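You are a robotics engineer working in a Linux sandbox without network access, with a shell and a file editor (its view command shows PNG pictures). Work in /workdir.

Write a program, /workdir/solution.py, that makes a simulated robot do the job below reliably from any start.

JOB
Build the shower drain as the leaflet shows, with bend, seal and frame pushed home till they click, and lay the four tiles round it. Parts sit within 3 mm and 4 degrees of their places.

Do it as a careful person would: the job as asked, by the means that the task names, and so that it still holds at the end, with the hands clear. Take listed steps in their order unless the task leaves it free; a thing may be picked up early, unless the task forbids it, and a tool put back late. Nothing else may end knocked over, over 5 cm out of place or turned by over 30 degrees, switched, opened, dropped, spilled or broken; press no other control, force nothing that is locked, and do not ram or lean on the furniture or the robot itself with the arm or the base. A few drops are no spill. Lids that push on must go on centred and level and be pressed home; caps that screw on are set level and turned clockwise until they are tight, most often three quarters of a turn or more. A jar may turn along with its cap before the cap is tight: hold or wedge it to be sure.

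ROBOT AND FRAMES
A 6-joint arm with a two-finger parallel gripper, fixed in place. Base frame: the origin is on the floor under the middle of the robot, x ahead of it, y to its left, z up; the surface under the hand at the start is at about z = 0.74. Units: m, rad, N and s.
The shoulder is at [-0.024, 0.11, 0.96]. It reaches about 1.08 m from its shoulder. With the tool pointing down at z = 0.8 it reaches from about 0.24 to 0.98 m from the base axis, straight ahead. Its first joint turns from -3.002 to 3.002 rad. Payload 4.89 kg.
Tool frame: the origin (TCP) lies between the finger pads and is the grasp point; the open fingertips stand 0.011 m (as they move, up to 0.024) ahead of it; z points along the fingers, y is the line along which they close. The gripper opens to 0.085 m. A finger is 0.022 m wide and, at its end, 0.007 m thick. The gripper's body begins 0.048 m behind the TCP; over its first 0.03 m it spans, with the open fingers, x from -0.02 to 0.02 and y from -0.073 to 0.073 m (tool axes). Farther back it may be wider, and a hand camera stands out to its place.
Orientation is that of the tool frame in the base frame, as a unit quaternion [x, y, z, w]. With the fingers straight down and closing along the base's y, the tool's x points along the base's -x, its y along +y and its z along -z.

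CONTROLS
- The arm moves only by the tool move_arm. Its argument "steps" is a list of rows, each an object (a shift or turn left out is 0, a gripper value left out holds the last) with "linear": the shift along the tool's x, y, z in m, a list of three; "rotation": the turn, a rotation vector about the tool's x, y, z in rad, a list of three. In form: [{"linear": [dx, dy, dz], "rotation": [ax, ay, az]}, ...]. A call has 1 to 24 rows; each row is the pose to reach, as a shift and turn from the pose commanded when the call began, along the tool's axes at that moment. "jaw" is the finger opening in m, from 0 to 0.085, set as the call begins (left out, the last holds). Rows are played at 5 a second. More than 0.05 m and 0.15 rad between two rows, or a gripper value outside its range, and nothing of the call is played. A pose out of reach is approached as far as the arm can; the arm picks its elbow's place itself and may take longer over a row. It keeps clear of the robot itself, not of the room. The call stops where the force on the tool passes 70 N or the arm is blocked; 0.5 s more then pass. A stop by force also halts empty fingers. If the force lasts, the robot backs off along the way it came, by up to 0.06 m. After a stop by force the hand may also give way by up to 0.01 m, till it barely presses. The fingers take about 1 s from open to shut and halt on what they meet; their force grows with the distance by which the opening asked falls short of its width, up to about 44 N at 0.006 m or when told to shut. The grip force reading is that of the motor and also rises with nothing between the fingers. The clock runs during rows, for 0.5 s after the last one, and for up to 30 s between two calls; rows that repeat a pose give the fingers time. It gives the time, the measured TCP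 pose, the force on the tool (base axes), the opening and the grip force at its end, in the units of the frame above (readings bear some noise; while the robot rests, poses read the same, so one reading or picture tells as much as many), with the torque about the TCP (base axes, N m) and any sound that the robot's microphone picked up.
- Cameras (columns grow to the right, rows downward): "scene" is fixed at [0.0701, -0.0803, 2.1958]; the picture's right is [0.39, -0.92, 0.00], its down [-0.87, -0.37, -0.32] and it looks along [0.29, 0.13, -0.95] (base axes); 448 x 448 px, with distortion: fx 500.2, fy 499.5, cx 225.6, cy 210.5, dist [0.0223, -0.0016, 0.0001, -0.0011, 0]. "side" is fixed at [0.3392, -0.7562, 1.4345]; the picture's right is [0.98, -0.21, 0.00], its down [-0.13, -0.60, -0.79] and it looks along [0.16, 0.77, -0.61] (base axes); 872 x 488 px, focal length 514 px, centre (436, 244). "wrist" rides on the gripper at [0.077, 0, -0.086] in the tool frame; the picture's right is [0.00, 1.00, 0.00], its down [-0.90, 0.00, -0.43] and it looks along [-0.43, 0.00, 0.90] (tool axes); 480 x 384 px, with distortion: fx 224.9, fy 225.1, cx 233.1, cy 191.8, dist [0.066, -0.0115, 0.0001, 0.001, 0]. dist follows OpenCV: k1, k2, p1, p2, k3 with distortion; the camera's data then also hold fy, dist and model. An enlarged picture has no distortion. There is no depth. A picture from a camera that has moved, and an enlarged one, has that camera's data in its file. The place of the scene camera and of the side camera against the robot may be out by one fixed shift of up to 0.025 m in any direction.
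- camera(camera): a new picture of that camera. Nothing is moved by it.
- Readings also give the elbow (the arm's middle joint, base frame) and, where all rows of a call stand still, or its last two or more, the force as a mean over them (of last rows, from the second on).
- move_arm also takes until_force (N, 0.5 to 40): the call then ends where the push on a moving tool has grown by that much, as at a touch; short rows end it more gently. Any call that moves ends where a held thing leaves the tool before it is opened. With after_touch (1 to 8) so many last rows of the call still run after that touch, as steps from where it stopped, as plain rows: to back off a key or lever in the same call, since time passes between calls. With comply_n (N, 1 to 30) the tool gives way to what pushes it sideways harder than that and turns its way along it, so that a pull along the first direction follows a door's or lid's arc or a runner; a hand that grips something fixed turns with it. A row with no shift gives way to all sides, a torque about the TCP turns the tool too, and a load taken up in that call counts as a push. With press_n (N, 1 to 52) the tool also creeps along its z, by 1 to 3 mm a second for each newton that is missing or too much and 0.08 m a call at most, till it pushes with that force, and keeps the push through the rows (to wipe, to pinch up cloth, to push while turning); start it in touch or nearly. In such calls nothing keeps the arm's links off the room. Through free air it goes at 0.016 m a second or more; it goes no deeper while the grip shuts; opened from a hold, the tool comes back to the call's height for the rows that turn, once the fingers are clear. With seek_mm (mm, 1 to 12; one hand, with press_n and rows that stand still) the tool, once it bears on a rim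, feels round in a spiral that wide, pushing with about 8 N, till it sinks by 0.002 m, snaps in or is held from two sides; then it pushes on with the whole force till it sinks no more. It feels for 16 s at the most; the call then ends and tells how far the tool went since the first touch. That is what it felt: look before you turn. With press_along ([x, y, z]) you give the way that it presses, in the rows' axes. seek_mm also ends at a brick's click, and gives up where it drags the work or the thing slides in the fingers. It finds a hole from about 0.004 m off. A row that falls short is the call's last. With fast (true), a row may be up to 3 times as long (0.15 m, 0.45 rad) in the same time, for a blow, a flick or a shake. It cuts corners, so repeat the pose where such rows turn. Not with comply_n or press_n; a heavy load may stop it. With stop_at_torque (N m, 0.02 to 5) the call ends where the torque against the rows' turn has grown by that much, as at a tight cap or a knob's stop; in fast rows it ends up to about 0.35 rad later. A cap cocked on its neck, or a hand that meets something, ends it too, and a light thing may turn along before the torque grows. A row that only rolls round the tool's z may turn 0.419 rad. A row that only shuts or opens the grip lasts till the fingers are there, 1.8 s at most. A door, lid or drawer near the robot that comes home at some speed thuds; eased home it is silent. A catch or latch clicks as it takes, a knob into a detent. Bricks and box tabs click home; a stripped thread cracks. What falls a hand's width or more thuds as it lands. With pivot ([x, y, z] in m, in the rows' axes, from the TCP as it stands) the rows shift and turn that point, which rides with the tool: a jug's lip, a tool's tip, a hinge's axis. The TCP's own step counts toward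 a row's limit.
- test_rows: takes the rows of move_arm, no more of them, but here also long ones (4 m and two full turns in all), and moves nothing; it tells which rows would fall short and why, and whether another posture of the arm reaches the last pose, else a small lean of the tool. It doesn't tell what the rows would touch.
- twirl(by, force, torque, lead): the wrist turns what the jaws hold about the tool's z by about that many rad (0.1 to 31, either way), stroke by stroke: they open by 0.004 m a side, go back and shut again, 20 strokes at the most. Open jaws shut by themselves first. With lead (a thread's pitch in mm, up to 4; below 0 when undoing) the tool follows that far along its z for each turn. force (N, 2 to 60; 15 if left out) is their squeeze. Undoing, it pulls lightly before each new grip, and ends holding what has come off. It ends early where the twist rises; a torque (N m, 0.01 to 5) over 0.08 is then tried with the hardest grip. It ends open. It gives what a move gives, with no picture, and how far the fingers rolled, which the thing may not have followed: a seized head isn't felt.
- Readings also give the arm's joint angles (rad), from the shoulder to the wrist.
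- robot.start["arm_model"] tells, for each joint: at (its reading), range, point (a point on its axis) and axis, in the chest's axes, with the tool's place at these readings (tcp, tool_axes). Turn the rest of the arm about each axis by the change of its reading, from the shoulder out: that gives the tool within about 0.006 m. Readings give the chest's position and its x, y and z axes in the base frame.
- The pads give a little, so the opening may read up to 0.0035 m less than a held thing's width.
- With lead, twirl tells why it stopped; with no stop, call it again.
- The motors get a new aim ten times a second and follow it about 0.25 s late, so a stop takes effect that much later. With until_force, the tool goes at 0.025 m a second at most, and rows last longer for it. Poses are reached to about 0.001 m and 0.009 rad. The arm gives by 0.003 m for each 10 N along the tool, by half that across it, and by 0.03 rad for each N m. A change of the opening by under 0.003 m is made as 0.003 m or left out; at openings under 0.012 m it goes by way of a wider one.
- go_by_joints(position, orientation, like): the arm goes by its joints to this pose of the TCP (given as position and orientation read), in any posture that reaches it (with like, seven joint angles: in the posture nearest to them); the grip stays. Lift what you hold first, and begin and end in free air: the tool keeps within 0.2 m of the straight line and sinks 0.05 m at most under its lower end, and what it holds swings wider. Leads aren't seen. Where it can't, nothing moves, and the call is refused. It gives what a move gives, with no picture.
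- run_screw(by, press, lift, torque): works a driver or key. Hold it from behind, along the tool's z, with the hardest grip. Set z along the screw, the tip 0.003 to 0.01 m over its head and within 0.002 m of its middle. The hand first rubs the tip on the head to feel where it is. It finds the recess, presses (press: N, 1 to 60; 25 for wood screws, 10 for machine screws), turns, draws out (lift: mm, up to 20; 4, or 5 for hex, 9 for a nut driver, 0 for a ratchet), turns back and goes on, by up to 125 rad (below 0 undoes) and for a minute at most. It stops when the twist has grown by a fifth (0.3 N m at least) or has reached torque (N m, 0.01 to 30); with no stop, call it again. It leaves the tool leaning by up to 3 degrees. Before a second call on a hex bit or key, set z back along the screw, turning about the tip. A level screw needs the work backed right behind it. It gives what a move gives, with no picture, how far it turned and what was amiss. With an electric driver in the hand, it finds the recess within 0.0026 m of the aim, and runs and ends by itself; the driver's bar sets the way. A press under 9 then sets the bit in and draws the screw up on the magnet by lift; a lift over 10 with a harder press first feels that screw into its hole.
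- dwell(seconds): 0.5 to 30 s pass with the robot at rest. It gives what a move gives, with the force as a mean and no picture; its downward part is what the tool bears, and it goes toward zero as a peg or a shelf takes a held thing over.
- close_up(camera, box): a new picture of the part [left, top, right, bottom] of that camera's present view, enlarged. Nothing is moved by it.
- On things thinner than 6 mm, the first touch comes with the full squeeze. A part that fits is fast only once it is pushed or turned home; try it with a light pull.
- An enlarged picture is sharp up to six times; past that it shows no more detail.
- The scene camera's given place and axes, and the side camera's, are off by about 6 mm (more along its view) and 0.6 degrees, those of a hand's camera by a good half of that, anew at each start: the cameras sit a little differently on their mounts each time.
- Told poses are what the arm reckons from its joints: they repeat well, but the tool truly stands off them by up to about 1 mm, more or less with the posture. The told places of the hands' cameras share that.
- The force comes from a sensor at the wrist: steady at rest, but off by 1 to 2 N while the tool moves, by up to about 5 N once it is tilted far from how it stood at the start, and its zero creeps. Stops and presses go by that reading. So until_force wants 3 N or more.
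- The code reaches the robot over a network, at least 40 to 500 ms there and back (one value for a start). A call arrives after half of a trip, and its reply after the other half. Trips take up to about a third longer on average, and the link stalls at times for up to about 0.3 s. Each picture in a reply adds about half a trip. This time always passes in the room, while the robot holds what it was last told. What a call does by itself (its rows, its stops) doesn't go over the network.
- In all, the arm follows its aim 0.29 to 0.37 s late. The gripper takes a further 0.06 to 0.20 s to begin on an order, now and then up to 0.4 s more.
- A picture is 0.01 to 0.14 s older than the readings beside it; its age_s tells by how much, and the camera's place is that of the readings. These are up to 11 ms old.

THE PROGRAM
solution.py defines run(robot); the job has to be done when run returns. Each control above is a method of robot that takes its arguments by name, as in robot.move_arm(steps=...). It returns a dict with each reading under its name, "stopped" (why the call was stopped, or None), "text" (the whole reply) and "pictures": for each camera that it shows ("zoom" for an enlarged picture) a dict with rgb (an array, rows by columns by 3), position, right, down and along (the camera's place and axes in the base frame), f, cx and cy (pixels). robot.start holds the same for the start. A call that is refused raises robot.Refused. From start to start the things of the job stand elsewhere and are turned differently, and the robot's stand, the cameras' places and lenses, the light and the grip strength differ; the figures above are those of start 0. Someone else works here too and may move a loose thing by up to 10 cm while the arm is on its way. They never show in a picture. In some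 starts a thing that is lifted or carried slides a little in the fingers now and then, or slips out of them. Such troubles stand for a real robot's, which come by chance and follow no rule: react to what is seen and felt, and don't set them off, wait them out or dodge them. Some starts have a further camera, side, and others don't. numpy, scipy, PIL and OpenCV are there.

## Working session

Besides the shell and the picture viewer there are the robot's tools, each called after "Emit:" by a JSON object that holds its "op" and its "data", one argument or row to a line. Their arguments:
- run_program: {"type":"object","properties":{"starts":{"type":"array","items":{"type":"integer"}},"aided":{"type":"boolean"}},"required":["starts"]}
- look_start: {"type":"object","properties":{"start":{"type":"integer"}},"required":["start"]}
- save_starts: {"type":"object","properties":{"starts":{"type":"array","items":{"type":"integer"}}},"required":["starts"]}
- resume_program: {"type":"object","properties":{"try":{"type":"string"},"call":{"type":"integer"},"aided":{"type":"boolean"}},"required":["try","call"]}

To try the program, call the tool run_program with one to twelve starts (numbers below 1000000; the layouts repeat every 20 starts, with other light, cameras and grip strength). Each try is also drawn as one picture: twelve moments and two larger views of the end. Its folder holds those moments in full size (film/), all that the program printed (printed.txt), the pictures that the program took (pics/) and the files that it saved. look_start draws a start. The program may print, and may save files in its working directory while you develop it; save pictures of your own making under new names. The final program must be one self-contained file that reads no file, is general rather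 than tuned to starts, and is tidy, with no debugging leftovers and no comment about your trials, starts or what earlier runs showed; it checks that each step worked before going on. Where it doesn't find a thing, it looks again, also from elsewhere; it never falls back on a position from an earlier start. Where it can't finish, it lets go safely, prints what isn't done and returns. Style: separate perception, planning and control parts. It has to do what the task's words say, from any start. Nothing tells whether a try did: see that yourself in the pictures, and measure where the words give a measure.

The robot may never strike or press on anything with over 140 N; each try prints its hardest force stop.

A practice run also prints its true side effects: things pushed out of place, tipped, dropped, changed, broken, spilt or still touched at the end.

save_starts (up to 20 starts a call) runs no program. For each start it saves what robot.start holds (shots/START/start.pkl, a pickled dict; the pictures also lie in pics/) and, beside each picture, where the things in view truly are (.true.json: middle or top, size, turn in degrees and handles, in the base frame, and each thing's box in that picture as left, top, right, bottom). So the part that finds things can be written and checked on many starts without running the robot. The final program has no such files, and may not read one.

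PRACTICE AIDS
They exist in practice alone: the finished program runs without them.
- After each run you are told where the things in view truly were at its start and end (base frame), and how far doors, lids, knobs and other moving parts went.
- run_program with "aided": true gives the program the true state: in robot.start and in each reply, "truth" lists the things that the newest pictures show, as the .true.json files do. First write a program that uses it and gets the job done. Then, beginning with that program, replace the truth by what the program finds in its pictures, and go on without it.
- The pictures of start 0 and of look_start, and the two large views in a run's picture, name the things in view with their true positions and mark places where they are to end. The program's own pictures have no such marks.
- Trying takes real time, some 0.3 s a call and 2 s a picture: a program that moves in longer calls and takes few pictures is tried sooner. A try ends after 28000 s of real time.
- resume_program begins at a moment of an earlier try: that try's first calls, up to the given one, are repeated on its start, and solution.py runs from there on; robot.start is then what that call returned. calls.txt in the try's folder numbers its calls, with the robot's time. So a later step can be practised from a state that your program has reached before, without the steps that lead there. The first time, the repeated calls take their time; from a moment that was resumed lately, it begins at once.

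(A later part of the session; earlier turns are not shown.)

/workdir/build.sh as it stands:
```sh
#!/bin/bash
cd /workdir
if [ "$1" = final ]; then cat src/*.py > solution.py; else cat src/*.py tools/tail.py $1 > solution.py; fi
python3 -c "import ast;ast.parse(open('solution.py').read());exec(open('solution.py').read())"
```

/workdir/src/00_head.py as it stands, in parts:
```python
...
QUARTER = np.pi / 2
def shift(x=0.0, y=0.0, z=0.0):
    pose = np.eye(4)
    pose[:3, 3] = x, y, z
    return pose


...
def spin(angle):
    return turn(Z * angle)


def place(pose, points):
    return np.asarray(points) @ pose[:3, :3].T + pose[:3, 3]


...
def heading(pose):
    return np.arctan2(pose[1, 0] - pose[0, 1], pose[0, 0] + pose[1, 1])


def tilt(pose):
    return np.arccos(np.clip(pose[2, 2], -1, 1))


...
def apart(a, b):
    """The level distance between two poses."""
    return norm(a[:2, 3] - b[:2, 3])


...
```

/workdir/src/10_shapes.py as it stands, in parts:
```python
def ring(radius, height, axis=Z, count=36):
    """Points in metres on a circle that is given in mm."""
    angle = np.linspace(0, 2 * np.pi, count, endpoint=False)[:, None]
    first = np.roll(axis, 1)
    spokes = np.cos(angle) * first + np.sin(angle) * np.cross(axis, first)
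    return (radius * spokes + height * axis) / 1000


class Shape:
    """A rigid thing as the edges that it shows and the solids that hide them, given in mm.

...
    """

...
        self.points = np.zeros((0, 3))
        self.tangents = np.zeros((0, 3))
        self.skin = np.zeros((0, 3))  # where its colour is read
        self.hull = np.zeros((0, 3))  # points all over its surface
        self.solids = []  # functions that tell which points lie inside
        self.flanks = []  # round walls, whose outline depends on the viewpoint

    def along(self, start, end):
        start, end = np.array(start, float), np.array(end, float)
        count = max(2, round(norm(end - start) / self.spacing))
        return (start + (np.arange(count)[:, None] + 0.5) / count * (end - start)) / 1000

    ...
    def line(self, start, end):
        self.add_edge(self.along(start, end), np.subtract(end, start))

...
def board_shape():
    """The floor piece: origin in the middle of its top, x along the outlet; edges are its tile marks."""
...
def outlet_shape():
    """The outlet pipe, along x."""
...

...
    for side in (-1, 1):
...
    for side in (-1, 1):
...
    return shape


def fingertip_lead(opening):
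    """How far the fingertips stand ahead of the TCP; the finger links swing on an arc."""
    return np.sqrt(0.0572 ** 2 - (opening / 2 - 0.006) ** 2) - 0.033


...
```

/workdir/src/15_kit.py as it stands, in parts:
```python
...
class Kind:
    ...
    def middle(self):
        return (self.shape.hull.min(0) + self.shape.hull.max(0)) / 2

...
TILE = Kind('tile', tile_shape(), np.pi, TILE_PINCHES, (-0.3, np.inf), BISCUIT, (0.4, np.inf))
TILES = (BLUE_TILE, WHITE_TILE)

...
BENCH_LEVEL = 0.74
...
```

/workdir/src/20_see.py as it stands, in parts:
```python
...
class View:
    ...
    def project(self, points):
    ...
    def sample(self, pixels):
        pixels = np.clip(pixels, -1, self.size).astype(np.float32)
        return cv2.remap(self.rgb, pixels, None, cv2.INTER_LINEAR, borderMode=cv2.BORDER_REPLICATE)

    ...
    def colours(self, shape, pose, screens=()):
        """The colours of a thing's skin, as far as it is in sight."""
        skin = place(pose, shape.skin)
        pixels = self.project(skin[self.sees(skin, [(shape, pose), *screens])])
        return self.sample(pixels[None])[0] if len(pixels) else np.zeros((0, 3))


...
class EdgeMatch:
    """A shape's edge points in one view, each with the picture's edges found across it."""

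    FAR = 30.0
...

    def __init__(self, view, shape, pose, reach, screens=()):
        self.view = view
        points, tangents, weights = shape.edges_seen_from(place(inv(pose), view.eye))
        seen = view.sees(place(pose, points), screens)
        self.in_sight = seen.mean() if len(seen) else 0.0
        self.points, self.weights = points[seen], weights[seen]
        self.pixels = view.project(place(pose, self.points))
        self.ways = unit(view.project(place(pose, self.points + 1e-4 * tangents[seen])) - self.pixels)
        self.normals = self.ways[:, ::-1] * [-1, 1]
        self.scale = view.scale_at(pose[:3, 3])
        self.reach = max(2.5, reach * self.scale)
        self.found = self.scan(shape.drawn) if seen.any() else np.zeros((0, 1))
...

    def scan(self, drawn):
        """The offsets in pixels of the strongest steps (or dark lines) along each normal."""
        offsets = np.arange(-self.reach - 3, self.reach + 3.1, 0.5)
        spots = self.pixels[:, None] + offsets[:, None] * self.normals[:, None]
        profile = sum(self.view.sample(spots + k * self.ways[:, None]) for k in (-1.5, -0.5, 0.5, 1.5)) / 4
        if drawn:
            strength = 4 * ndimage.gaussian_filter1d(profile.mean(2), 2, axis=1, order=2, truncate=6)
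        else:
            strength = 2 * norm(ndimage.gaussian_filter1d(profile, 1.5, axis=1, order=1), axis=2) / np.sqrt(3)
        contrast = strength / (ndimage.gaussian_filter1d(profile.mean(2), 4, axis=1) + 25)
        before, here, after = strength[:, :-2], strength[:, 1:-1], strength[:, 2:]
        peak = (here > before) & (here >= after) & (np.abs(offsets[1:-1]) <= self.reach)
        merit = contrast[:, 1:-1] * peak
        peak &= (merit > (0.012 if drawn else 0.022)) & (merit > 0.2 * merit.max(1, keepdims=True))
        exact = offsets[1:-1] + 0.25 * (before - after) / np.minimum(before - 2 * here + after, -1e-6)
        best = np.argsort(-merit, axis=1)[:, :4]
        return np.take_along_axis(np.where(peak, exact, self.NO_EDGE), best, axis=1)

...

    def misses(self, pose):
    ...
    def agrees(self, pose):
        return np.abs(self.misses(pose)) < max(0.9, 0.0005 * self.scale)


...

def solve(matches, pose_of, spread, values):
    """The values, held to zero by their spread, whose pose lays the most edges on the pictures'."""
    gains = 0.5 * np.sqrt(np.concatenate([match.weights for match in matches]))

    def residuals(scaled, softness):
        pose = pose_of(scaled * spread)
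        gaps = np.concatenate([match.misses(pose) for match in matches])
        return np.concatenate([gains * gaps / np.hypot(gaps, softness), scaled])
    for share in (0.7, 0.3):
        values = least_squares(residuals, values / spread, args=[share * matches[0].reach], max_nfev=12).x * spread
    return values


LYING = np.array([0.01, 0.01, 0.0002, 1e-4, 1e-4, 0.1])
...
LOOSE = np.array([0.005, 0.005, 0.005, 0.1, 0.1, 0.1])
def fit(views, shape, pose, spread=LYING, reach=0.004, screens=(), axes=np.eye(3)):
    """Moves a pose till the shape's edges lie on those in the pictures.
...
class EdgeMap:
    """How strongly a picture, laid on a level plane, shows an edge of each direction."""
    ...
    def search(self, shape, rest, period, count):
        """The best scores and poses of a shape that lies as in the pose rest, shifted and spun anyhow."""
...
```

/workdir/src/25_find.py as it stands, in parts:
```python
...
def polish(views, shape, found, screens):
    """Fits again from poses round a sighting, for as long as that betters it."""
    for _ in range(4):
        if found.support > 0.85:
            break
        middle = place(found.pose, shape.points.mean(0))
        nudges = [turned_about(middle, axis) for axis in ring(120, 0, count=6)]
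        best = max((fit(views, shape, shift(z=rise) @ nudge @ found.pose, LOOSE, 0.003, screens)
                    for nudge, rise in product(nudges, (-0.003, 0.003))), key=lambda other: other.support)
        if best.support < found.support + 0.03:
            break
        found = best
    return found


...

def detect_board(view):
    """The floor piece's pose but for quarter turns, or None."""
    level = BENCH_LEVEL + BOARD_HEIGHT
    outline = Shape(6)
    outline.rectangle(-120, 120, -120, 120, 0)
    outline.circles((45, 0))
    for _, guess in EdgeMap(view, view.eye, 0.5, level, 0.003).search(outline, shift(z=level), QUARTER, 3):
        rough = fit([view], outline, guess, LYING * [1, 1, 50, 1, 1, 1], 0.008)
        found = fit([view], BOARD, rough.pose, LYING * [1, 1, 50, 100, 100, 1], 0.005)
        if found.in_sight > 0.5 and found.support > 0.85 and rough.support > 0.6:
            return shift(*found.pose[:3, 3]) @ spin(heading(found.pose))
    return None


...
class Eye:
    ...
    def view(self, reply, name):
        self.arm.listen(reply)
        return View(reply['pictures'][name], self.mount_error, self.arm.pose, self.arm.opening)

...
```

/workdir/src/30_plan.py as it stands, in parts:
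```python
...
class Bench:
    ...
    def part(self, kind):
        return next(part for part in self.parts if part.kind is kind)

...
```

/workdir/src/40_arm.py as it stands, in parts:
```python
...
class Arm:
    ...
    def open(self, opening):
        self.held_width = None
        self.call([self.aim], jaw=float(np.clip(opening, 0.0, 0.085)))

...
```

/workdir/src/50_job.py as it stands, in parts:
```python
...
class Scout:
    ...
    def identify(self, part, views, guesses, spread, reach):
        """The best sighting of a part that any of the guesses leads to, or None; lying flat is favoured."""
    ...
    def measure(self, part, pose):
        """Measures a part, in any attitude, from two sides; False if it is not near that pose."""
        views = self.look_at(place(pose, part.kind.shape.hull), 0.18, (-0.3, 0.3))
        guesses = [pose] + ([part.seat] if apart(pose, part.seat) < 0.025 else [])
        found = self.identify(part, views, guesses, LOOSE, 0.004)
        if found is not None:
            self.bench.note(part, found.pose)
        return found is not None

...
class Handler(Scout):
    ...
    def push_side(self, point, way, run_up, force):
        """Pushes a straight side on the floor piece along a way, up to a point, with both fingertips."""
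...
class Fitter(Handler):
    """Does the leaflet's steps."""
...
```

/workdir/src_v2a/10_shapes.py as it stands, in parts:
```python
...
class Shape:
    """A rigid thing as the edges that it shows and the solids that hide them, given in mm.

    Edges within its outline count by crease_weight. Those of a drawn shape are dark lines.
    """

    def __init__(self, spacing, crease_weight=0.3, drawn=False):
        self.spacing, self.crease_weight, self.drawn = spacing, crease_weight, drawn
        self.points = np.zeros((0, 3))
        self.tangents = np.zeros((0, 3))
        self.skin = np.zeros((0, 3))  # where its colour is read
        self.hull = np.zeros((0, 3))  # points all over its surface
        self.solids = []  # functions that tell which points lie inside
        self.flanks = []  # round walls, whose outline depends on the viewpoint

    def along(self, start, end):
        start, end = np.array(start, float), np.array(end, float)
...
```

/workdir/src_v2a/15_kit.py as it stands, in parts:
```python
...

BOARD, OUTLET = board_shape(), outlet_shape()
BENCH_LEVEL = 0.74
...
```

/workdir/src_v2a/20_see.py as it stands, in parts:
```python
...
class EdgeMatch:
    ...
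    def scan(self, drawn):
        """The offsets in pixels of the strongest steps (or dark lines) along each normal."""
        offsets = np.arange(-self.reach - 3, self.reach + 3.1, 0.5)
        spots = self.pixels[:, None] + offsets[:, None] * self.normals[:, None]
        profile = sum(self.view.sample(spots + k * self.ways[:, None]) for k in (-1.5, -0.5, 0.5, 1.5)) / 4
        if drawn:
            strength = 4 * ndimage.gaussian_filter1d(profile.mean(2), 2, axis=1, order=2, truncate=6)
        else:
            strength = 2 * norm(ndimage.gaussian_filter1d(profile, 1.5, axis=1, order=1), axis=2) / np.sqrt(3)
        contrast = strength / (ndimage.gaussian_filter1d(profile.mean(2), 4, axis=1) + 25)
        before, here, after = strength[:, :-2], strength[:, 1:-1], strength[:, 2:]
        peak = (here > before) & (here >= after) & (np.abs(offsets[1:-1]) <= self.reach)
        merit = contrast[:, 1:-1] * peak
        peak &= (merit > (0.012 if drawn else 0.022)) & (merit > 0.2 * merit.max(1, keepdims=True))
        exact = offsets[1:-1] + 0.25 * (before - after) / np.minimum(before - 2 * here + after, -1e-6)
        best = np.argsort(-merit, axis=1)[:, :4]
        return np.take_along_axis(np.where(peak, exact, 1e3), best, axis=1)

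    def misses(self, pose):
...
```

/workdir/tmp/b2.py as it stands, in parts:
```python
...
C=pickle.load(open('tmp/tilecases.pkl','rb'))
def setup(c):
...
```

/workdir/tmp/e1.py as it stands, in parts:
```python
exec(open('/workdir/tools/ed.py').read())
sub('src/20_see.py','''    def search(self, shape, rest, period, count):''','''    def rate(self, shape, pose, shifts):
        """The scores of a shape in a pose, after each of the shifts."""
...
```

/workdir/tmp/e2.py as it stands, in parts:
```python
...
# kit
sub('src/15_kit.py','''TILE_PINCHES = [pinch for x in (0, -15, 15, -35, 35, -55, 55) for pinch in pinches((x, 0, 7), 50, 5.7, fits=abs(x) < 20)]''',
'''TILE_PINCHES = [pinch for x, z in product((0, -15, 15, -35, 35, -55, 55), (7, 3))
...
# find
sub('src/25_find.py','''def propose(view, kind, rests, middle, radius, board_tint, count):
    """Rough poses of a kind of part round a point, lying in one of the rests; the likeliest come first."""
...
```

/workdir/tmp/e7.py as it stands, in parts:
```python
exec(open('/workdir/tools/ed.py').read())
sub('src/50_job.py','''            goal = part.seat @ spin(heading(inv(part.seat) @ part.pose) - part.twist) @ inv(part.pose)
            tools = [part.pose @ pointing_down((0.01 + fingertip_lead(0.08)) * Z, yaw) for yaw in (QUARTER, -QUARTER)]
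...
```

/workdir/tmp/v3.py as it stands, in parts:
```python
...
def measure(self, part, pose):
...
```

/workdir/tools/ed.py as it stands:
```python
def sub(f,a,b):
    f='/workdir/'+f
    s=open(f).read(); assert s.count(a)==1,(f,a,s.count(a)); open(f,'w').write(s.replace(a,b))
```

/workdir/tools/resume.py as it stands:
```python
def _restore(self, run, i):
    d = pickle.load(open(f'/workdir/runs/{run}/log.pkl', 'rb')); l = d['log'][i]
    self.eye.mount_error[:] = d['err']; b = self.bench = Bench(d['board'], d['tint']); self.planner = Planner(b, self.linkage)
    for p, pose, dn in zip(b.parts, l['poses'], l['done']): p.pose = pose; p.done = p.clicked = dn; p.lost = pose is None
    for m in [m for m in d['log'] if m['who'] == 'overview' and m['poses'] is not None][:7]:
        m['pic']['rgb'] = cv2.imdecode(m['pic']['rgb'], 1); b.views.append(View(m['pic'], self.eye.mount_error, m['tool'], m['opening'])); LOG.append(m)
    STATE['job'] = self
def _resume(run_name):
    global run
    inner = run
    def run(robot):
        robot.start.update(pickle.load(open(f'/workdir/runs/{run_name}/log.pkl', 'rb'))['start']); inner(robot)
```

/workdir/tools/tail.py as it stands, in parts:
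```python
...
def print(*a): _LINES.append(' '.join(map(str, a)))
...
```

View /workdir/tmp/a.png

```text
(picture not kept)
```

```bash
cd /workdir && python3 - <<'E'
exec(open('tools/ed.py').read())
sub('src/10_shapes.py','''    Edges within its outline count by crease_weight. Those of a drawn shape are dark lines.
    """

    def __init__(self, spacing, crease_weight=0.3, drawn=False):
        self.spacing, self.crease_weight, self.drawn = spacing, crease_weight, drawn
''','''    Edges within its outline count by crease_weight. Those of a drawn shape are dark lines, and those
    of a plain shape bound a face of one colour.
    """

    def __init__(self, spacing, crease_weight=0.3, drawn=False, plain=False):
        self.spacing, self.crease_weight, self.drawn, self.plain = spacing, crease_weight, drawn, plain
''')
sub('src/10_shapes.py','''def fingertip_lead(''','''def tile_face_shape():
    """A tile's face alone, which tells a laid tile from the joints and marks round it."""
    shape = Shape(3, plain=True)
    for side in (-1, 1):
        shape.line((-76, side * 24.7, 10), (76, side * 24.7, 10))
    shape.spacing = 1.2
    for side in (-1, 1):
        shape.line((side * 76.2, -23, 10), (side * 76.2, 23, 10))
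    return shape


def fingertip_lead(''')
sub('src/15_kit.py','BOARD, OUTLET = board_shape(), outlet_shape()','BOARD, OUTLET, TILE_FACE = board_shape(), outlet_shape(), tile_face_shape()')
sub('src/20_see.py','''        self.found = self.scan(shape.drawn) if seen.any() else np.zeros((0, 1))
''','''        self.found = self.scan(shape.drawn) if seen.any() else np.zeros((0, 1))
        if shape.plain and seen.any():
            self.found[self.uneven_towards(place(pose, shape.points.mean(0)))] = self.NO_EDGE
''')
sub('src/20_see.py','    FAR = 30.0\n','    FAR = 30.0\n    NO_EDGE = 1000.0\n')
sub('src/20_see.py','np.where(peak, exact, 1e3), best, axis=1)\n','''np.where(peak, exact, self.NO_EDGE), best, axis=1)

    def uneven_towards(self, middle):
        """Which of the edges found have another colour next to them than farther towards the middle."""
        inward = np.sign(((self.view.project(middle) - self.pixels) * self.normals).sum(1, keepdims=True))
        offsets = [self.found + inward * depth * self.scale for depth in DEPTHS]
        near, far = (self.view.sample(self.pixels[:, None] + at[..., None] * self.normals[:, None]) for at in offsets)
        return np.abs(np.log((near + 10) / (far + 10))).max(2) > THR
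''')
E
cat > tmp/t24.py <<'E'
import sys; sys.argv=['x']
exec(open('tmp/b2.py').read())
PAR=[((.0012,.0045),9),((.0012,.0045),.2),((.0015,.0045),.2),((.0015,.0045),.3),((.0018,.0045),.2),((.0015,.006),.25),((.0018,.004),.12)]
def two(k):
    global DEPTHS,THR
    c=C[k]; s,part,views,t,off=setup(c); b=s.bench
    if t is None or t['tilt'] or abs(t['centre'][2]-.827)>.002: return []
    true=shift(*(t['centre']+off)[:2],b.top)@spin(np.radians(t['yaw'])); out=[]
    if apart(true,part.seat)>.025: return []
    for j,(DEPTHS,THR) in enumerate(PAR):
        F=[fit(views,TILE_FACE,true,LYING,0.0012)]
        F+=[fit(views,TILE_FACE,true@shift(*w),LYING,0.002) for w in ring(3.5,0,count=4)]
        F+=[fit(views,TILE_FACE,part.seat@shift(z=z),LOOSE,0.002) for z in (0.003,0.006)]
        out+=[(k,j,norm(place(f.pose,TILE.middle)-place(true,TILE.middle))*1000,f.support,n) for n,f in enumerate(F)]
    return out
with mp.Pool(2) as p: R=np.array(sum(p.map(two,range(len(C))),[]))
for j in range(len(PAR)):
    m=[];Q=R[R[:,1]==j]
    for k in np.unique(Q[:,0]):
        r=Q[Q[:,0]==k]
        if (r[:,2]<1.8).any() and (r[:,2]>2).any(): m.append(r[r[:,2]<1.8,3].max()-r[r[:,2]>2,3].max())
    g=Q[Q[:,4]==0]; o=np.argsort(g[:,3])[:5]
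    print(PAR[j],'margin',np.sort(m)[:6].round(2),'true',g[o,3].round(2),g[o,0],np.percentile(g[:,3],[10,50]).round(2),'bad',np.sort(Q[Q[:,2]>2,3])[[-50,-10,-3,-1]].round(2))
E
export OMP_NUM_THREADS=1 OPENBLAS_NUM_THREADS=1; time python3 tmp/t24.py
```

```text
Still running in the background as job /tmp/bash_jobs.1000/937788d3d3c8 (pid 6609).
```

```bash
cat /tmp/bash_jobs.1000/937788d3d3c8/std*
```

```text
real	10m19.828s
user	19m56.077s
sys	0m0.647s
((0.0012, 0.0045), 9) margin [-0.28 -0.16 -0.13 -0.12 -0.11 -0.07] true [0.6  0.61 0.68 0.69 0.72] [ 98. 129. 121. 108. 211.] [0.78 0.89] bad [0.86 0.92 0.95 0.99]
((0.0012, 0.0045), 0.2) margin [-0.16 -0.01  0.    0.03  0.04  0.05] true [0.54 0.56 0.57 0.6  0.6 ] [180. 107. 129.  95.  98.] [0.72 0.85] bad [0.65 0.78 0.83 0.89]
((0.0015, 0.0045), 0.2) margin [-0.15 -0.02 -0.01  0.01  0.03  0.04] true [0.58 0.6  0.63 0.65 0.65] [129.  98. 121.  95. 107.] [0.75 0.87] bad [0.7  0.78 0.85 0.89]
((0.0015, 0.0045), 0.3) margin [-0.17 -0.07 -0.03 -0.01 -0.01  0.02] true [0.6  0.6  0.67 0.67 0.68] [ 98. 129.  95. 108. 121.] [0.77 0.89] bad [0.74 0.81 0.86 0.89]
((0.0018, 0.0045), 0.2) margin [-0.16 -0.07 -0.04 -0.01  0.03  0.03] true [0.6  0.6  0.63 0.68 0.69] [129.  98. 108. 121.  85.] [0.77 0.88] bad [0.72 0.79 0.83 0.89]
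((0.0015, 0.006), 0.25) margin [-0.16 -0.03 -0.01  0.04  0.04  0.05] true [0.59 0.6  0.63 0.64 0.66] [129.  98. 121. 108. 107.] [0.76 0.87] bad [0.71 0.78 0.82 0.89]
((0.0018, 0.004), 0.12) margin [-0.12 -0.04 -0.04 -0.01  0.02  0.04] true [0.58 0.6  0.61 0.63 0.63] [129.  98. 108. 121. 107.] [0.75 0.86] bad [0.68 0.76 0.82 0.87]
```

```bash
cd /workdir && python3 - <<'E'
exec(open('tools/ed.py').read())
sub('src/20_see.py','in DEPTHS]','in (0.0015, 0.005)]')
sub('src/20_see.py','> THR','> 0.2')
sub('src/25_find.py','''def detect_board(''','''def find_laid_tile(views, guess, level):
    """The sighting, or None, of a tile among joints and marks that look like its edges; lying flat is favoured."""
    start = shift(*guess[:2, 3], level) @ spin(heading(guess))
    flat = clearest(fit(views, TILE_FACE, start @ shift(x, y), LYING, 0.003)
                    for x, y in product((0, -0.005, 0.005, -0.01, 0.01), (0, -0.005, 0.005)))
    riding = fit(views, TILE_FACE, guess, LOOSE, 0.001)
    best = riding if riding.support > max(flat.support + 0.2, 0.65) else flat
    return best if best.support > 0.5 else None


def detect_board(''')
sub('src/25_find.py','''        best = max((fit(views, shape, shift(z=rise) @ nudge @ found.pose, LOOSE, 0.003, screens)
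                    for nudge, rise in product(nudges, (-0.003, 0.003))), key=lambda other: other.support)
''','''        best = clearest(fit(views, shape, shift(z=rise) @ nudge @ found.pose, LOOSE, 0.003, screens)
                        for nudge, rise in product(nudges, (-0.003, 0.003)))
''')
sub('src/20_see.py','''def solve(matches''','''def clearest(sightings):
    return max(sightings, key=lambda found: found.support)


def solve(matches''')
sub('src/50_job.py','''        guesses = [pose] + ([part.seat] if apart(pose, part.seat) < 0.025 else [])
        found = self.identify(part, views, guesses, LOOSE, 0.004)
''','''        near_seat = apart(pose, part.seat) < 0.025
        found = self.identify(part, views, [pose, part.seat] if near_seat else [pose], LOOSE, 0.004)
        guess = found.pose if found else pose
        if part.kind in TILES and near_seat and tilt(guess) < QUARTER:
            found = find_laid_tile(views, guess, self.bench.top)
''')
E
export OMP_NUM_THREADS=1 OPENBLAS_NUM_THREADS=1; time python3 tmp/b2.py cur 34 38 44 55 56 75 79 98 107 126 129 134 135 137 142 146 167 187 188 194 211 213 217 218 226 227 228 229 230 231 232 267 268 271
```

```text
135 016_start14 188 False None prior [ 1. 33.  9.  0.]
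194 022_start12 89 True [ 1.6 -0.7 -0.2 -0.3  0. ] prior [1. 0. 0. 0.]
218 022_start14 86 False None prior [15. -4.  3.  0.]
227 022_start15 69 False None prior [-2. 20.  7.  0.]
228 022_start15 71 False None prior [-2. 21.  5.  0.]
229 022_start15 73 False None prior [-2. 24.  4.  0.]
230 022_start15 75 False None prior [-3. 23.  5.  0.]
231 022_start15 77 False None prior [-1. 28.  5.  0.]
232 022_start15 79 True [-0.2 25.7 -0.   1.5  0. ] prior [-1. 24.  4.  0.]
268 022_start6 76 False None prior [9. 3. 5. 0.]
n 34 median abs [0.27 0.32 0.08 0.21 0.  ] cpu 6.62
real	2m4.496s
user	3m45.808s
sys	0m0.334s
```

```bash
cd /workdir && cat > tmp/t25.py <<'E'
import sys; sys.argv=['x']
exec(open('tmp/b2.py').read())
BOARD.skin=np.vstack([place(spin(k*QUARTER),BOARD.along((113,-113,0),(113,113,0))) for k in range(4)])
GRID=np.array(list(product(np.linspace(-.07,.07,15),np.linspace(-.021,.021,7),[.01])))
def bare(views,pose,board,th):
    like=np.ones(len(GRID),bool); n=[]
    for v in views:
        col=v.colours(BOARD,board,[(TILE.shape,pose)]); n.append(len(col))
        if len(col): like&=np.abs(np.log((v.sample(v.project(place(pose,GRID))[None])[0]+10)/(np.median(col,0)+10))).max(1)<th
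    return like.mean(),min(n)
def two(k):
    c=C[k]; s,part,views,t,off=setup(c); b=s.bench
    if t is None or t['tilt'] or abs(t['centre'][2]-.827)>.002: return []
    true=shift(*(t['centre']+off)[:2],b.top)@spin(np.radians(t['yaw']))
    if apart(true,part.seat)>.03: return []
    def sides(pose):
        pose=fit(views,TILE_FACE,pose,LYING,0.002).pose
        ms=[EdgeMatch(v,TILE_FACE,pose,0.0008) for v in views]
        return min(np.mean(np.concatenate([m.agrees(pose)[m.points[:,1]*sd>0.024] for m in ms])) for sd in(-1,1))
    return [(k,apart(true,part.seat)*1000,bare(views,true,b.board,.1)[1],*[bare(views,p,b.board,th)[0] for p in (true,part.seat) for th in(.12,.2,.3)],sides(true),sides(part.seat))]
with mp.Pool(2) as p: R=np.array(sum(p.map(two,range(len(C))),[]))
print(np.sort(R[:,2])[:5]); print(np.sort(R[:,3:6],0)[-6:].round(2)); print(np.sort(R[:,9])[:8].round(2)); print(R[R[:,1]>6].round(2))
E
export OMP_NUM_THREADS=1 OPENBLAS_NUM_THREADS=1; time python3 tmp/t25.py
```

```text
[2. 2. 2. 2. 3.]
[[0.   0.07 0.3 ]
 [0.   0.07 0.31]
 [0.   0.07 0.31]
 [0.   0.07 0.32]
 [0.   0.11 0.33]
 [0.01 0.13 0.37]]
[0.1  0.23 0.25 0.25 0.27 0.32 0.32 0.34]
[[ 36.     7.61  43.     0.     0.07   0.15   0.02   0.13   0.24   0.68   0.79]
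 [ 38.     9.72  12.     0.     0.05   0.17   0.24   0.52   0.76   0.74   0.03]
 [ 39.     7.45  43.     0.     0.07   0.31   0.     0.12   0.37   0.85   0.03]
 [ 40.    10.56  12.     0.     0.05   0.18   0.3    0.52   0.74   0.76   0.03]
 [ 41.    15.43  19.     0.     0.     0.     0.03   0.12   0.5    0.75   0.01]
 [ 42.    13.85  18.     0.     0.     0.     0.04   0.18   0.52   0.73   0.02]
 [ 43.    11.11  18.     0.     0.     0.     0.01   0.1    0.51   0.74   0.01]
 [129.    17.53  33.     0.     0.     0.08   0.03   0.23   0.43   0.61   0.03]
 [133.    14.39  26.     0.     0.     0.     0.     0.     0.     1.     0.03]
 [134.     6.32  42.     0.     0.     0.     0.     0.     0.     0.87   0.05]
 [218.    15.6    6.     0.     0.05   0.37   0.     0.13   0.38   0.67   0.08]
 [219.    15.6    8.     0.     0.     0.14   0.03   0.19   0.56   0.71   0.  ]
 [227.    19.52   3.     0.     0.     0.     0.27   0.46   0.51   1.     0.  ]
 [228.    20.66   2.     0.     0.     0.04   0.26   0.46   0.5    0.7    0.01]
 [229.    22.5    2.     0.     0.     0.     0.26   0.41   0.44   1.     0.01]
 [230.    22.81   2.     0.     0.     0.     0.23   0.4    0.45   0.79   0.01]
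 [231.    26.47   2.     0.     0.     0.     0.21   0.3    0.32   1.     0.01]
 [232.    22.5   31.     0.     0.     0.     0.     0.1    0.36   1.     0.  ]
 [233.    22.5   24.     0.     0.     0.     0.25   0.26   0.3    0.99   0.  ]
 [268.    11.96   3.     0.     0.     0.3    0.     0.11   0.25   0.85   0.  ]
 [269.    11.96   3.     0.     0.     0.33   0.     0.08   0.39   0.75   0.  ]]
real	0m33.117s
user	1m3.793s
sys	0m0.682s
```

```bash
cd /workdir && python3 - <<'E'
exec(open('tools/ed.py').read())
sub('src/25_find.py','''    start = shift(*guess[:2, 3], level) @ spin(heading(guess))
    flat = clearest(fit(views, TILE_FACE, start @ shift(x, y), LYING, 0.003)
                    for x, y in product((0, -0.005, 0.005, -0.01, 0.01), (0, -0.005, 0.005)))
''','''    starts = [shift(*guess[:2, 3], level) @ spin(heading(guess)) @ shift(x, y)
              for x, y in product((0, -0.005, 0.005, -0.01, 0.01), (0, -0.005, 0.005))]
    for view in views:
        peaks = EdgeMap(view, guess[:3, 3], 0.11, level + 0.01, 0.001).search(TILE_FACE, shift(z=level), np.pi, 2)
        starts += [pose for _, pose in peaks if apart(pose, guess) < 0.035]
    flat = clearest(fit(views, TILE_FACE, start, LYING, 0.003) for start in starts)
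''')
E
export OMP_NUM_THREADS=1 OPENBLAS_NUM_THREADS=1; time python3 tmp/b2.py cur 34 38 44 55 56 75 79 98 107 126 129 134 135 137 142 146 167 187 188 194 211 213 217 218 226 227 228 229 230 231 232 267 268 271; grep -l "push_side" runs/*/log.txt | head -3; grep -h -B1 -A6 "measure frame.*tw-\?[3-9]\." runs/0[12]*/log.txt | grep -E "measure frame|push_side|snap" | cut -c1-130 | head -30
```

```text
194 022_start12 89 True [ 1.6 -0.7 -0.2 -0.3  0. ] prior [1. 0. 0. 0.]
n 34 median abs [0.25 0.26 0.07 0.2  0.  ] cpu 7.45
1319.7 #618 p94 measure frame 0.84 OFF [0.4 0.2 1. ] tw-3.1 t0.3 [0.84, 0.43] [([0.68, -0.023, 0.813], -93.0, 0)]
real	2m19.599s
user	4m13.395s
sys	0m0.974s
```

```bash
cd /workdir; grep -l "measure frame 0.84 OFF \[0.4 0.2 1. \]" runs/*/log.txt; grep -h -B8 -A14 "measure frame 0.84 OFF \[0.4 0.2 1. \]" runs/*/log.txt | cut -c1-150; echo; grep -h "measure frame.*OFF" runs/0[12]*/log.txt | sed 's/.*OFF//' | cut -c1-36 | awk '{printf "%s | ", $0} NR%4==0{print ""}'; sed -n '/#147 /,/#175 /p' runs/022_start6/log.txt | cut -c1-170
```

```text
runs/016_start12/log.txt
1286.2   #600 feel [0.6789, -0.0607, 0.8658] F[0.9, 0.9, 2.3] w23.7/43  row 7: touch
1288.3   #601 feel [0.6801, -0.0621, 0.8655] F[0.3, 0.8, 2.7] w23.7/43  row 7: touch
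1290.5   #602 feel [0.6796, -0.0601, 0.867] F[-1.1, -3.4, 0.7] w23.7/43  row 7: touch
1292.3   #603 feel [0.681, -0.0601, 0.8664] F[-0.8, -0.4, -0.3] w23.7/42  row 6: touch
1296.5 #607 p92 check_hold frame moved [-0.5 -0.2  0. ] [0.8 0.  0.4] [0.7, 0.64, 0.57] w23.7 [ 0.6723 -0.0214  0.9291] [([0.672, -0.021, 0.93], -90.0
1305.7   #609 feel [0.6799, -0.0605, 0.8607] F[0.5, -1.2, 0.7] w23.7/43 snap row 9: touch
1307.7   #610 feel [0.68, -0.0606, 0.8606] F[-0.6, 0.2, -0.2] w23.7/43  row 7: touch
1309.9   #611 feel [0.6799, -0.0616, 0.8595] F[1.3, -1.8, -0.4] w23.7/43  row 7: touch
1319.7 #618 p94 measure frame 0.84 OFF [0.4 0.2 1. ] tw-3.1 t0.3 [0.84, 0.43] [([0.68, -0.023, 0.813], -93.0, 0)]
1324.2 #620 p95 look_closely trap cup 0.95 (660.5 -323.3 772.7 h2.3 t0.0) [0.95, 0.21] [([0.661, -0.324, 0.772], -6.0, 0)]
1334.1 #624 p95 grasp trap cup  fits cost 0.01 lean 0 roll 0.21 w9.9
1345.3   #629 bring [0.6667, -0.1406, 0.9798] F[0.3, -0.1, -0.2] w24.3/0 thud, thud 
INJECT drop trap cup lean 33 [ 0.118 -0.012  0.157]
trap cup: it slipped out of the fingers
1356.7 #638 p98 seek trap cup NONE [0.31, 0.28, 0.27] [([0.625, -0.554, 0.772], 29.0, 0)]
1356.7 #638 p98 seek trap cup 0.57 (677.7 -153.9 783.0 h94.4 t88.2) [0.57, 0.41, 0.41] [([0.625, -0.554, 0.772], 29.0, 0)]
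1369.1 #640 p99 seek trap cup NONE [0.35, 0.31, 0.3] [([0.625, -0.554, 0.772], 29.0, 0)]
1373.6 #642 p100 seek trap cup NONE [0.3, 0.26, 0.24] [([0.625, -0.554, 0.772], 29.0, 0)]
1377.7 #644 p101 seek trap cup NONE [0.34, 0.22, 0.22] [([0.625, -0.554, 0.772], 29.0, 0)]
1381.1 #646 p102 seek trap cup NONE [0.28, 0.16, 0.15] [([0.625, -0.554, 0.772], 29.0, 0)]
1385.8 #648 p103 seek trap cup NONE [0.48, 0.46, 0.45] [([0.625, -0.554, 0.772], 29.0, 0)]
1394.7 #654 p106 seek trap cup NONE [0.32, 0.31, 0.29] [([0.625, -0.554, 0.772], 29.0, 0)]
1394.7 #654 p106 seek trap cup NONE [0.41, 0.4, 0.39] [([0.625, -0.554, 0.772], 29.0, 0)]

 [-0.3 -0.   1.4] tw1.3 t0.3 [0.71,  |  [ 0.   0.  -0.1] tw1.4 t0.3 [0.83,  |  [-0.2  0.4  1.1] tw-2.1 t0.3 [0.82, |  [-0.3 -0.2  0.2] tw-2.3 t0.1 [0.83, | 
 [-0.1 -0.2  1.3] tw-1.2 t0.5 [0.78, |  [ 0.2 -0.  -0.1] tw-1.1 t0.4 [0.83, |  [-0.2  0.2  0.8] tw-0.6 t0.3 [0.84, |  [-0.1  0.2 -0.2] tw-0.6 t0.4 [0.82, | 
 [-0.2  0.1  1. ] tw-2.3 t0.3 [0.85, |  [0.1 0.1 1.1] tw0.1 t0.3 [0.76, 0.7 |  [-0.1  0.1 -0.2] tw0.1 t0.5 [0.81,  |  [ 0.3 -0.1  1.1] tw1.4 t0.3 [0.86,  | 
 [ 0.1 -0.3  0.2] tw1.3 t0.4 [0.79,  |  [-0.4  0.3  1. ] tw0.2 t0.3 [0.85,  |  [ 0.   0.3 -0.1] tw-0.0 t0.2 [0.83, |  [-0.1  0.3  0.9] tw0.5 t0.3 [0.82,  | 
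 [0.  0.2 0.2] tw0.3 t0.2 [0.74, 0.7 |  [-0.  -0.3  0.9] tw2.9 t0.3 [0.77,  |  [-0.1  0.3  1. ] tw0.5 t0.2 [0.76,  |  [-0.1 -0.2 -0. ] tw0.5 t0.1 [0.8, 0 | 
 [-0.1  0.2  1.2] tw1.0 t0.3 [0.75,  |  [-0.   0.5  0.2] tw1.0 t0.2 [0.78,  |  [-0.4  0.1  1. ] tw-2.4 t0.1 [0.75, |  [0.1 0.7 1.5] tw0.1 t0.2 [0.78, 0.7 | 
 [0.1 0.3 0.4] tw0.0 t0.7 [0.73, 0.7 |  [-0.2  0.1  1.2] tw-0.8 t0.2 [0.88, |  [-0.3  0.1 -0.1] tw-0.8 t0.3 [0.82, |  [0.4 0.2 1. ] tw-3.1 t0.3 [0.84, 0. | 
 [-0.1  0.2  0.1] tw-1.2 t0.2 [0.88, |  [-0.1  0.  -0.5] tw-1.1 t0.5 [0.86, |  [-0.   0.3  0.9] tw-0.4 t0.3 [0.63, |  [-0.   0.6 -0.4] tw-0.3 t0.2 [0.64, | 
 [0.3 0.1 1. ] tw-1.2 t0.3 [0.83, 0. |  [0.2 0.2 0. ] tw-1.3 t0.4 [0.82, 0. |  [-0.5 -0.1  1.2] tw-0.9 t0.3 [0.83, |  [-0.  -0.2 -0.2] tw-1.1 t0.5 [0.81, | 
 [ 0.4 -0.1  1.1] tw0.3 t0.3 [0.86,  |  [ 0.1 -0.  -0.1] tw0.2 t0.3 [0.84,  |  [-0.2  0.4  1.1] tw0.6 t0.2 [0.83,  |  [-0.   0.1  0.1] tw0.7 t0.3 [0.85,  | 
 [0.4 0.2 1.3] tw0.5 t0.3 [0.77, 0.7 |  [ 0.1  0.  -0.1] tw0.5 t0.3 [0.79,  |  [0.4 0.1 0.9] tw-0.9 t0.3 [0.79, 0. |  [-0.1 -0.1 -0.2] tw-0.9 t0.1 [0.8,  | 
 [-0.1  0.3  1.1] tw-0.2 t0.3 [0.68, |  [ 0.   0.3 -0.6] tw-0.3 t1.1 [0.71, |  [-0.2  0.1  1. ] tw0.7 t0.4 [0.81,  |  [-0.1  0.   0.1] tw0.7 t0.3 [0.81,  | 
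 [ 0.3 -0.2  6.8] tw-1.2 t5.6 [0.78, |  [-0.   0.2  0. ] tw-2.3 t0.3 [0.83, |  [ 0.1 -0.2  1.5] tw-0.6 t0.2 [0.79, |  [-0.1 -0.1  0.2] tw-0.4 t0.2 [0.8,  | 
 [ 0.1 -0.5  6.7] tw-1.1 t5.3 [0.79, |  [-0.1 -0.2 -0.3] tw-2.7 t0.2 [0.83, |  338.9 #147 p42 measure frame 0.78 (518.9 -168.9 760.5 h77.4 t0.0) [0.81, 0.79, 0.79] [([0.519, -0.168, 0.76], 167.0, 0)]
 338.9 #147 p42 locate frame cpu 68
 351.2 #151 p42 grasp frame  fits cost 0.59 lean 0 roll 0.33 w23.5
 356.8 #155 p43 check_hold frame moved [ 0.5 -0.4 -0. ] [-0.1 -0.   0.3] [0.81, 0.79, 0.58] w23.5 [ 0.7206 -0.0239  0.8684] [([0.721, -0.023, 0.868], 180.0, 0)]
 374.4 #163 p45 measure frame 0.79 OFF [ 0.1 -0.5  6.7] tw-1.1 t5.3 [0.79, 0.79, 0.79] [([0.73, -0.023, 0.819], 179.0, 5)]
 388.8   #166 feel [0.7302, -0.0239, 0.8441] F[-0.3, 0.1, 0.6] w64.5/0  row 7: touch
 392.6   #167 press_home [0.7299, -0.0234, 0.842] F[-12.5, 3.2, 50.6] w65.6/21 snap 
 394.5   #168 press_home [0.7302, -0.0242, 0.8431] F[-3.0, 0.1, 10.6] w62.7/3  row 3: the held thing left the tool
 395.7   #169 press_home [0.7296, -0.0239, 0.8579] F[-0.4, -0.2, -1.3] w65.1/0  row 1: the held thing left the tool
 402.3 #175 p47 measure frame 0.83 OFF [-0.1 -0.2 -0.3] tw-2.7 t0.2 [0.83, 0.83, 0.83] [([0.73, -0.023, 0.812], 177.0, 0)]
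```

```bash
cd /workdir && cat tools/resume.py; cat tmp/x1.py | head -30; sed -n 172,178p runs/022_start6/calls.txt | cut -c1-150
```

```text
def _restore(self, run, i):
    d = pickle.load(open(f'/workdir/runs/{run}/log.pkl', 'rb')); l = d['log'][i]
    self.eye.mount_error[:] = d['err']; b = self.bench = Bench(d['board'], d['tint']); self.planner = Planner(b, self.linkage)
    for p, pose, dn in zip(b.parts, l['poses'], l['done']): p.pose = pose; p.done = p.clicked = dn; p.lost = pose is None
    for m in [m for m in d['log'] if m['who'] == 'overview' and m['poses'] is not None][:7]:
        m['pic']['rgb'] = cv2.imdecode(m['pic']['rgb'], 1); b.views.append(View(m['pic'], self.eye.mount_error, m['tool'], m['opening'])); LOG.append(m)
    STATE['job'] = self
def _resume(run_name):
    global run
    inner = run
    def run(robot):
        robot.start.update(pickle.load(open(f'/workdir/runs/{run_name}/log.pkl', 'rb'))['start']); inner(robot)
_resume('013_start7')
def build(self):
    _restore(self, '013_start7', 60); p = self.bench.parts[7]; p.done = False; arm = self.arm
    self.measure(p, p.pose)
    for opening, yaw, force, way in [(0.08, QUARTER, 7, (-8, 0)), (0.08, QUARTER, 7, (5, 0)), (0.08, QUARTER, 14, (-8, 0)), (0.08, QUARTER, 14, (5, 0)), (0.08, QUARTER, 7, (0, -8)), (0.08, QUARTER, 7, (0, 4)), (0.08, QUARTER, 14, (0, -4)),
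                                     (0.03, 0, 7, (-8, 0)), (0.03, 0, 7, (4, 0)), (0.03, 0, 14, (4, 0))]:
        before = p.offset
        tools = [p.pose @ pointing_down((0.01 + fingertip_lead(opening)) * Z, y) for y in (yaw, yaw + np.pi)]
        tool = min(tools, key=lambda pose: self.planner.effort(pose, arm.aim))
        self.go_over(tool, jaw=opening); arm.travel(shift(z=0.012) @ tool); arm.feel(shift(z=-0.012) @ tool, force=4, step=0.002); f = arm.bear(force)
        a, a0 = arm.aim, arm.pose; R = p.seat[:3, :3]; w = R @ np.r_[way, 0] / 1000; n = int(norm(way)); tr = []
        for k in range(1, n + 1):
            arm.move(shift(*w * k / n) @ a, rest=2); tr.append('%.1f:%.1f/%.0f' % ((arm.pose - a0)[:3, 3] @ unit(w) * 1000, -(arm.force - arm.idle_force) @ unit(w), (arm.force - arm.idle_force)[2]))
        arm.move(shift(z=0.015) @ arm.aim)
        self.measure(p, shift(*w * 0.5) @ p.pose)
        _print(opening, force, way, 'moved', np.round((p.offset - before)[:2] * 1000, 1), *tr)
Fitter.build = build
172 399.8 s move_arm
173 400.2 s close_up
174 402.3 s move_arm
175 402.6 s close_up
176 415.4 s move_arm
177 415.7 s close_up
178 419.1 s move_arm
```

```bash
cd /workdir && cat > tmp/x5.py <<'E'
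_resume('022_start6')
def build(self):
    _restore(self, '022_start6', 48); p = self.bench.parts[2]; p.done = False; arm = self.arm
    for force in (12, 25):
        for way in self.bench.board[:3, :2].T:
            self.push_side(self.bench.board[:3, 3] - 0.044 * way, way, 0.033, force)
        self.measure(p, p.pose); _print(force, np.degrees(p.twist), p.offset)
Fitter.build = build
E
bash build.sh 'tools/resume.py tmp/x5.py'
```

```text
(no output)
```

Emit:
{"op": "resume_program", "data": {
  "try": "022_start6",
  "call": 175,
  "aided": true
}}

```text
start 6: the program ran to its end; ended at 482 s after 34 calls; force stops 0; side effects: none; picture: runs/023_start6/film.png
truly, at the start (base frame, m): trap cup middle [0.686, -0.251, 0.772], turned 55.0 degrees; dip tube middle [0.706, -0.476, 0.761], turned -140.0 degrees; hair sieve middle [0.782, -0.282, 0.746], turned -168.0 degrees; drain grate middle [0.553, -0.475, 0.76], turned -116.0 degrees; blue floor tile middle [0.642, 0.402, 0.745], turned 4.0 degrees; white floor tile middle [0.713, 0.17, 0.745], turned -180.0 degrees; blue floor tile middle [0.481, 0.107, 0.745], turned 19.0 degrees; white floor tile middle [0.572, 0.301, 0.745], turned -3.0 degrees; waste bend middle [0.559, 0.525, 0.765], turned 16.0 degrees; lip seal middle [0.458, -0.023, 0.746], turned -137.0 degrees; drain frame middle [0.458, -0.247, 0.76], turned 164.0 degrees
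truly, at the end (base frame, m): trap cup middle [0.601, -0.26, 0.772], turned 42.0 degrees; dip tube middle [0.706, -0.476, 0.761], turned -140.0 degrees; hair sieve middle [0.721, -0.38, 0.746], turned 177.0 degrees; drain grate middle [0.553, -0.475, 0.76], turned -116.0 degrees; blue floor tile middle [0.642, 0.402, 0.745], turned 4.0 degrees; white floor tile middle [0.713, 0.17, 0.745], turned -180.0 degrees; blue floor tile middle [0.481, 0.107, 0.745], turned 19.0 degrees; white floor tile middle [0.572, 0.301, 0.745], turned -3.0 degrees; waste bend middle [0.747, -0.199, 0.776], turned -172.0 degrees; lip seal middle [0.73, -0.023, 0.816], turned -130.0 degrees; drain frame middle [0.73, -0.023, 0.813], turned 180.0 degrees; shower drain leaflet middle [0.988, -0.056, 0.873], turned -97.0 degrees
truly, parts that move: panel lift winch crank turns from 0 (shut) to 4320 (open) degrees: -0 at the start, -0 to -0 on the way, -0 at the end
12 -2.52896690768561 [-4.79256651e-05 -1.80779696e-04 -2.60976715e-04]
25 0.06458951198098538 [-0.00018569 -0.00037233  0.00084855]
Not done: frame, trap cup, dip tube, sieve, grate, blue tile, blue tile, white tile, white tile
```

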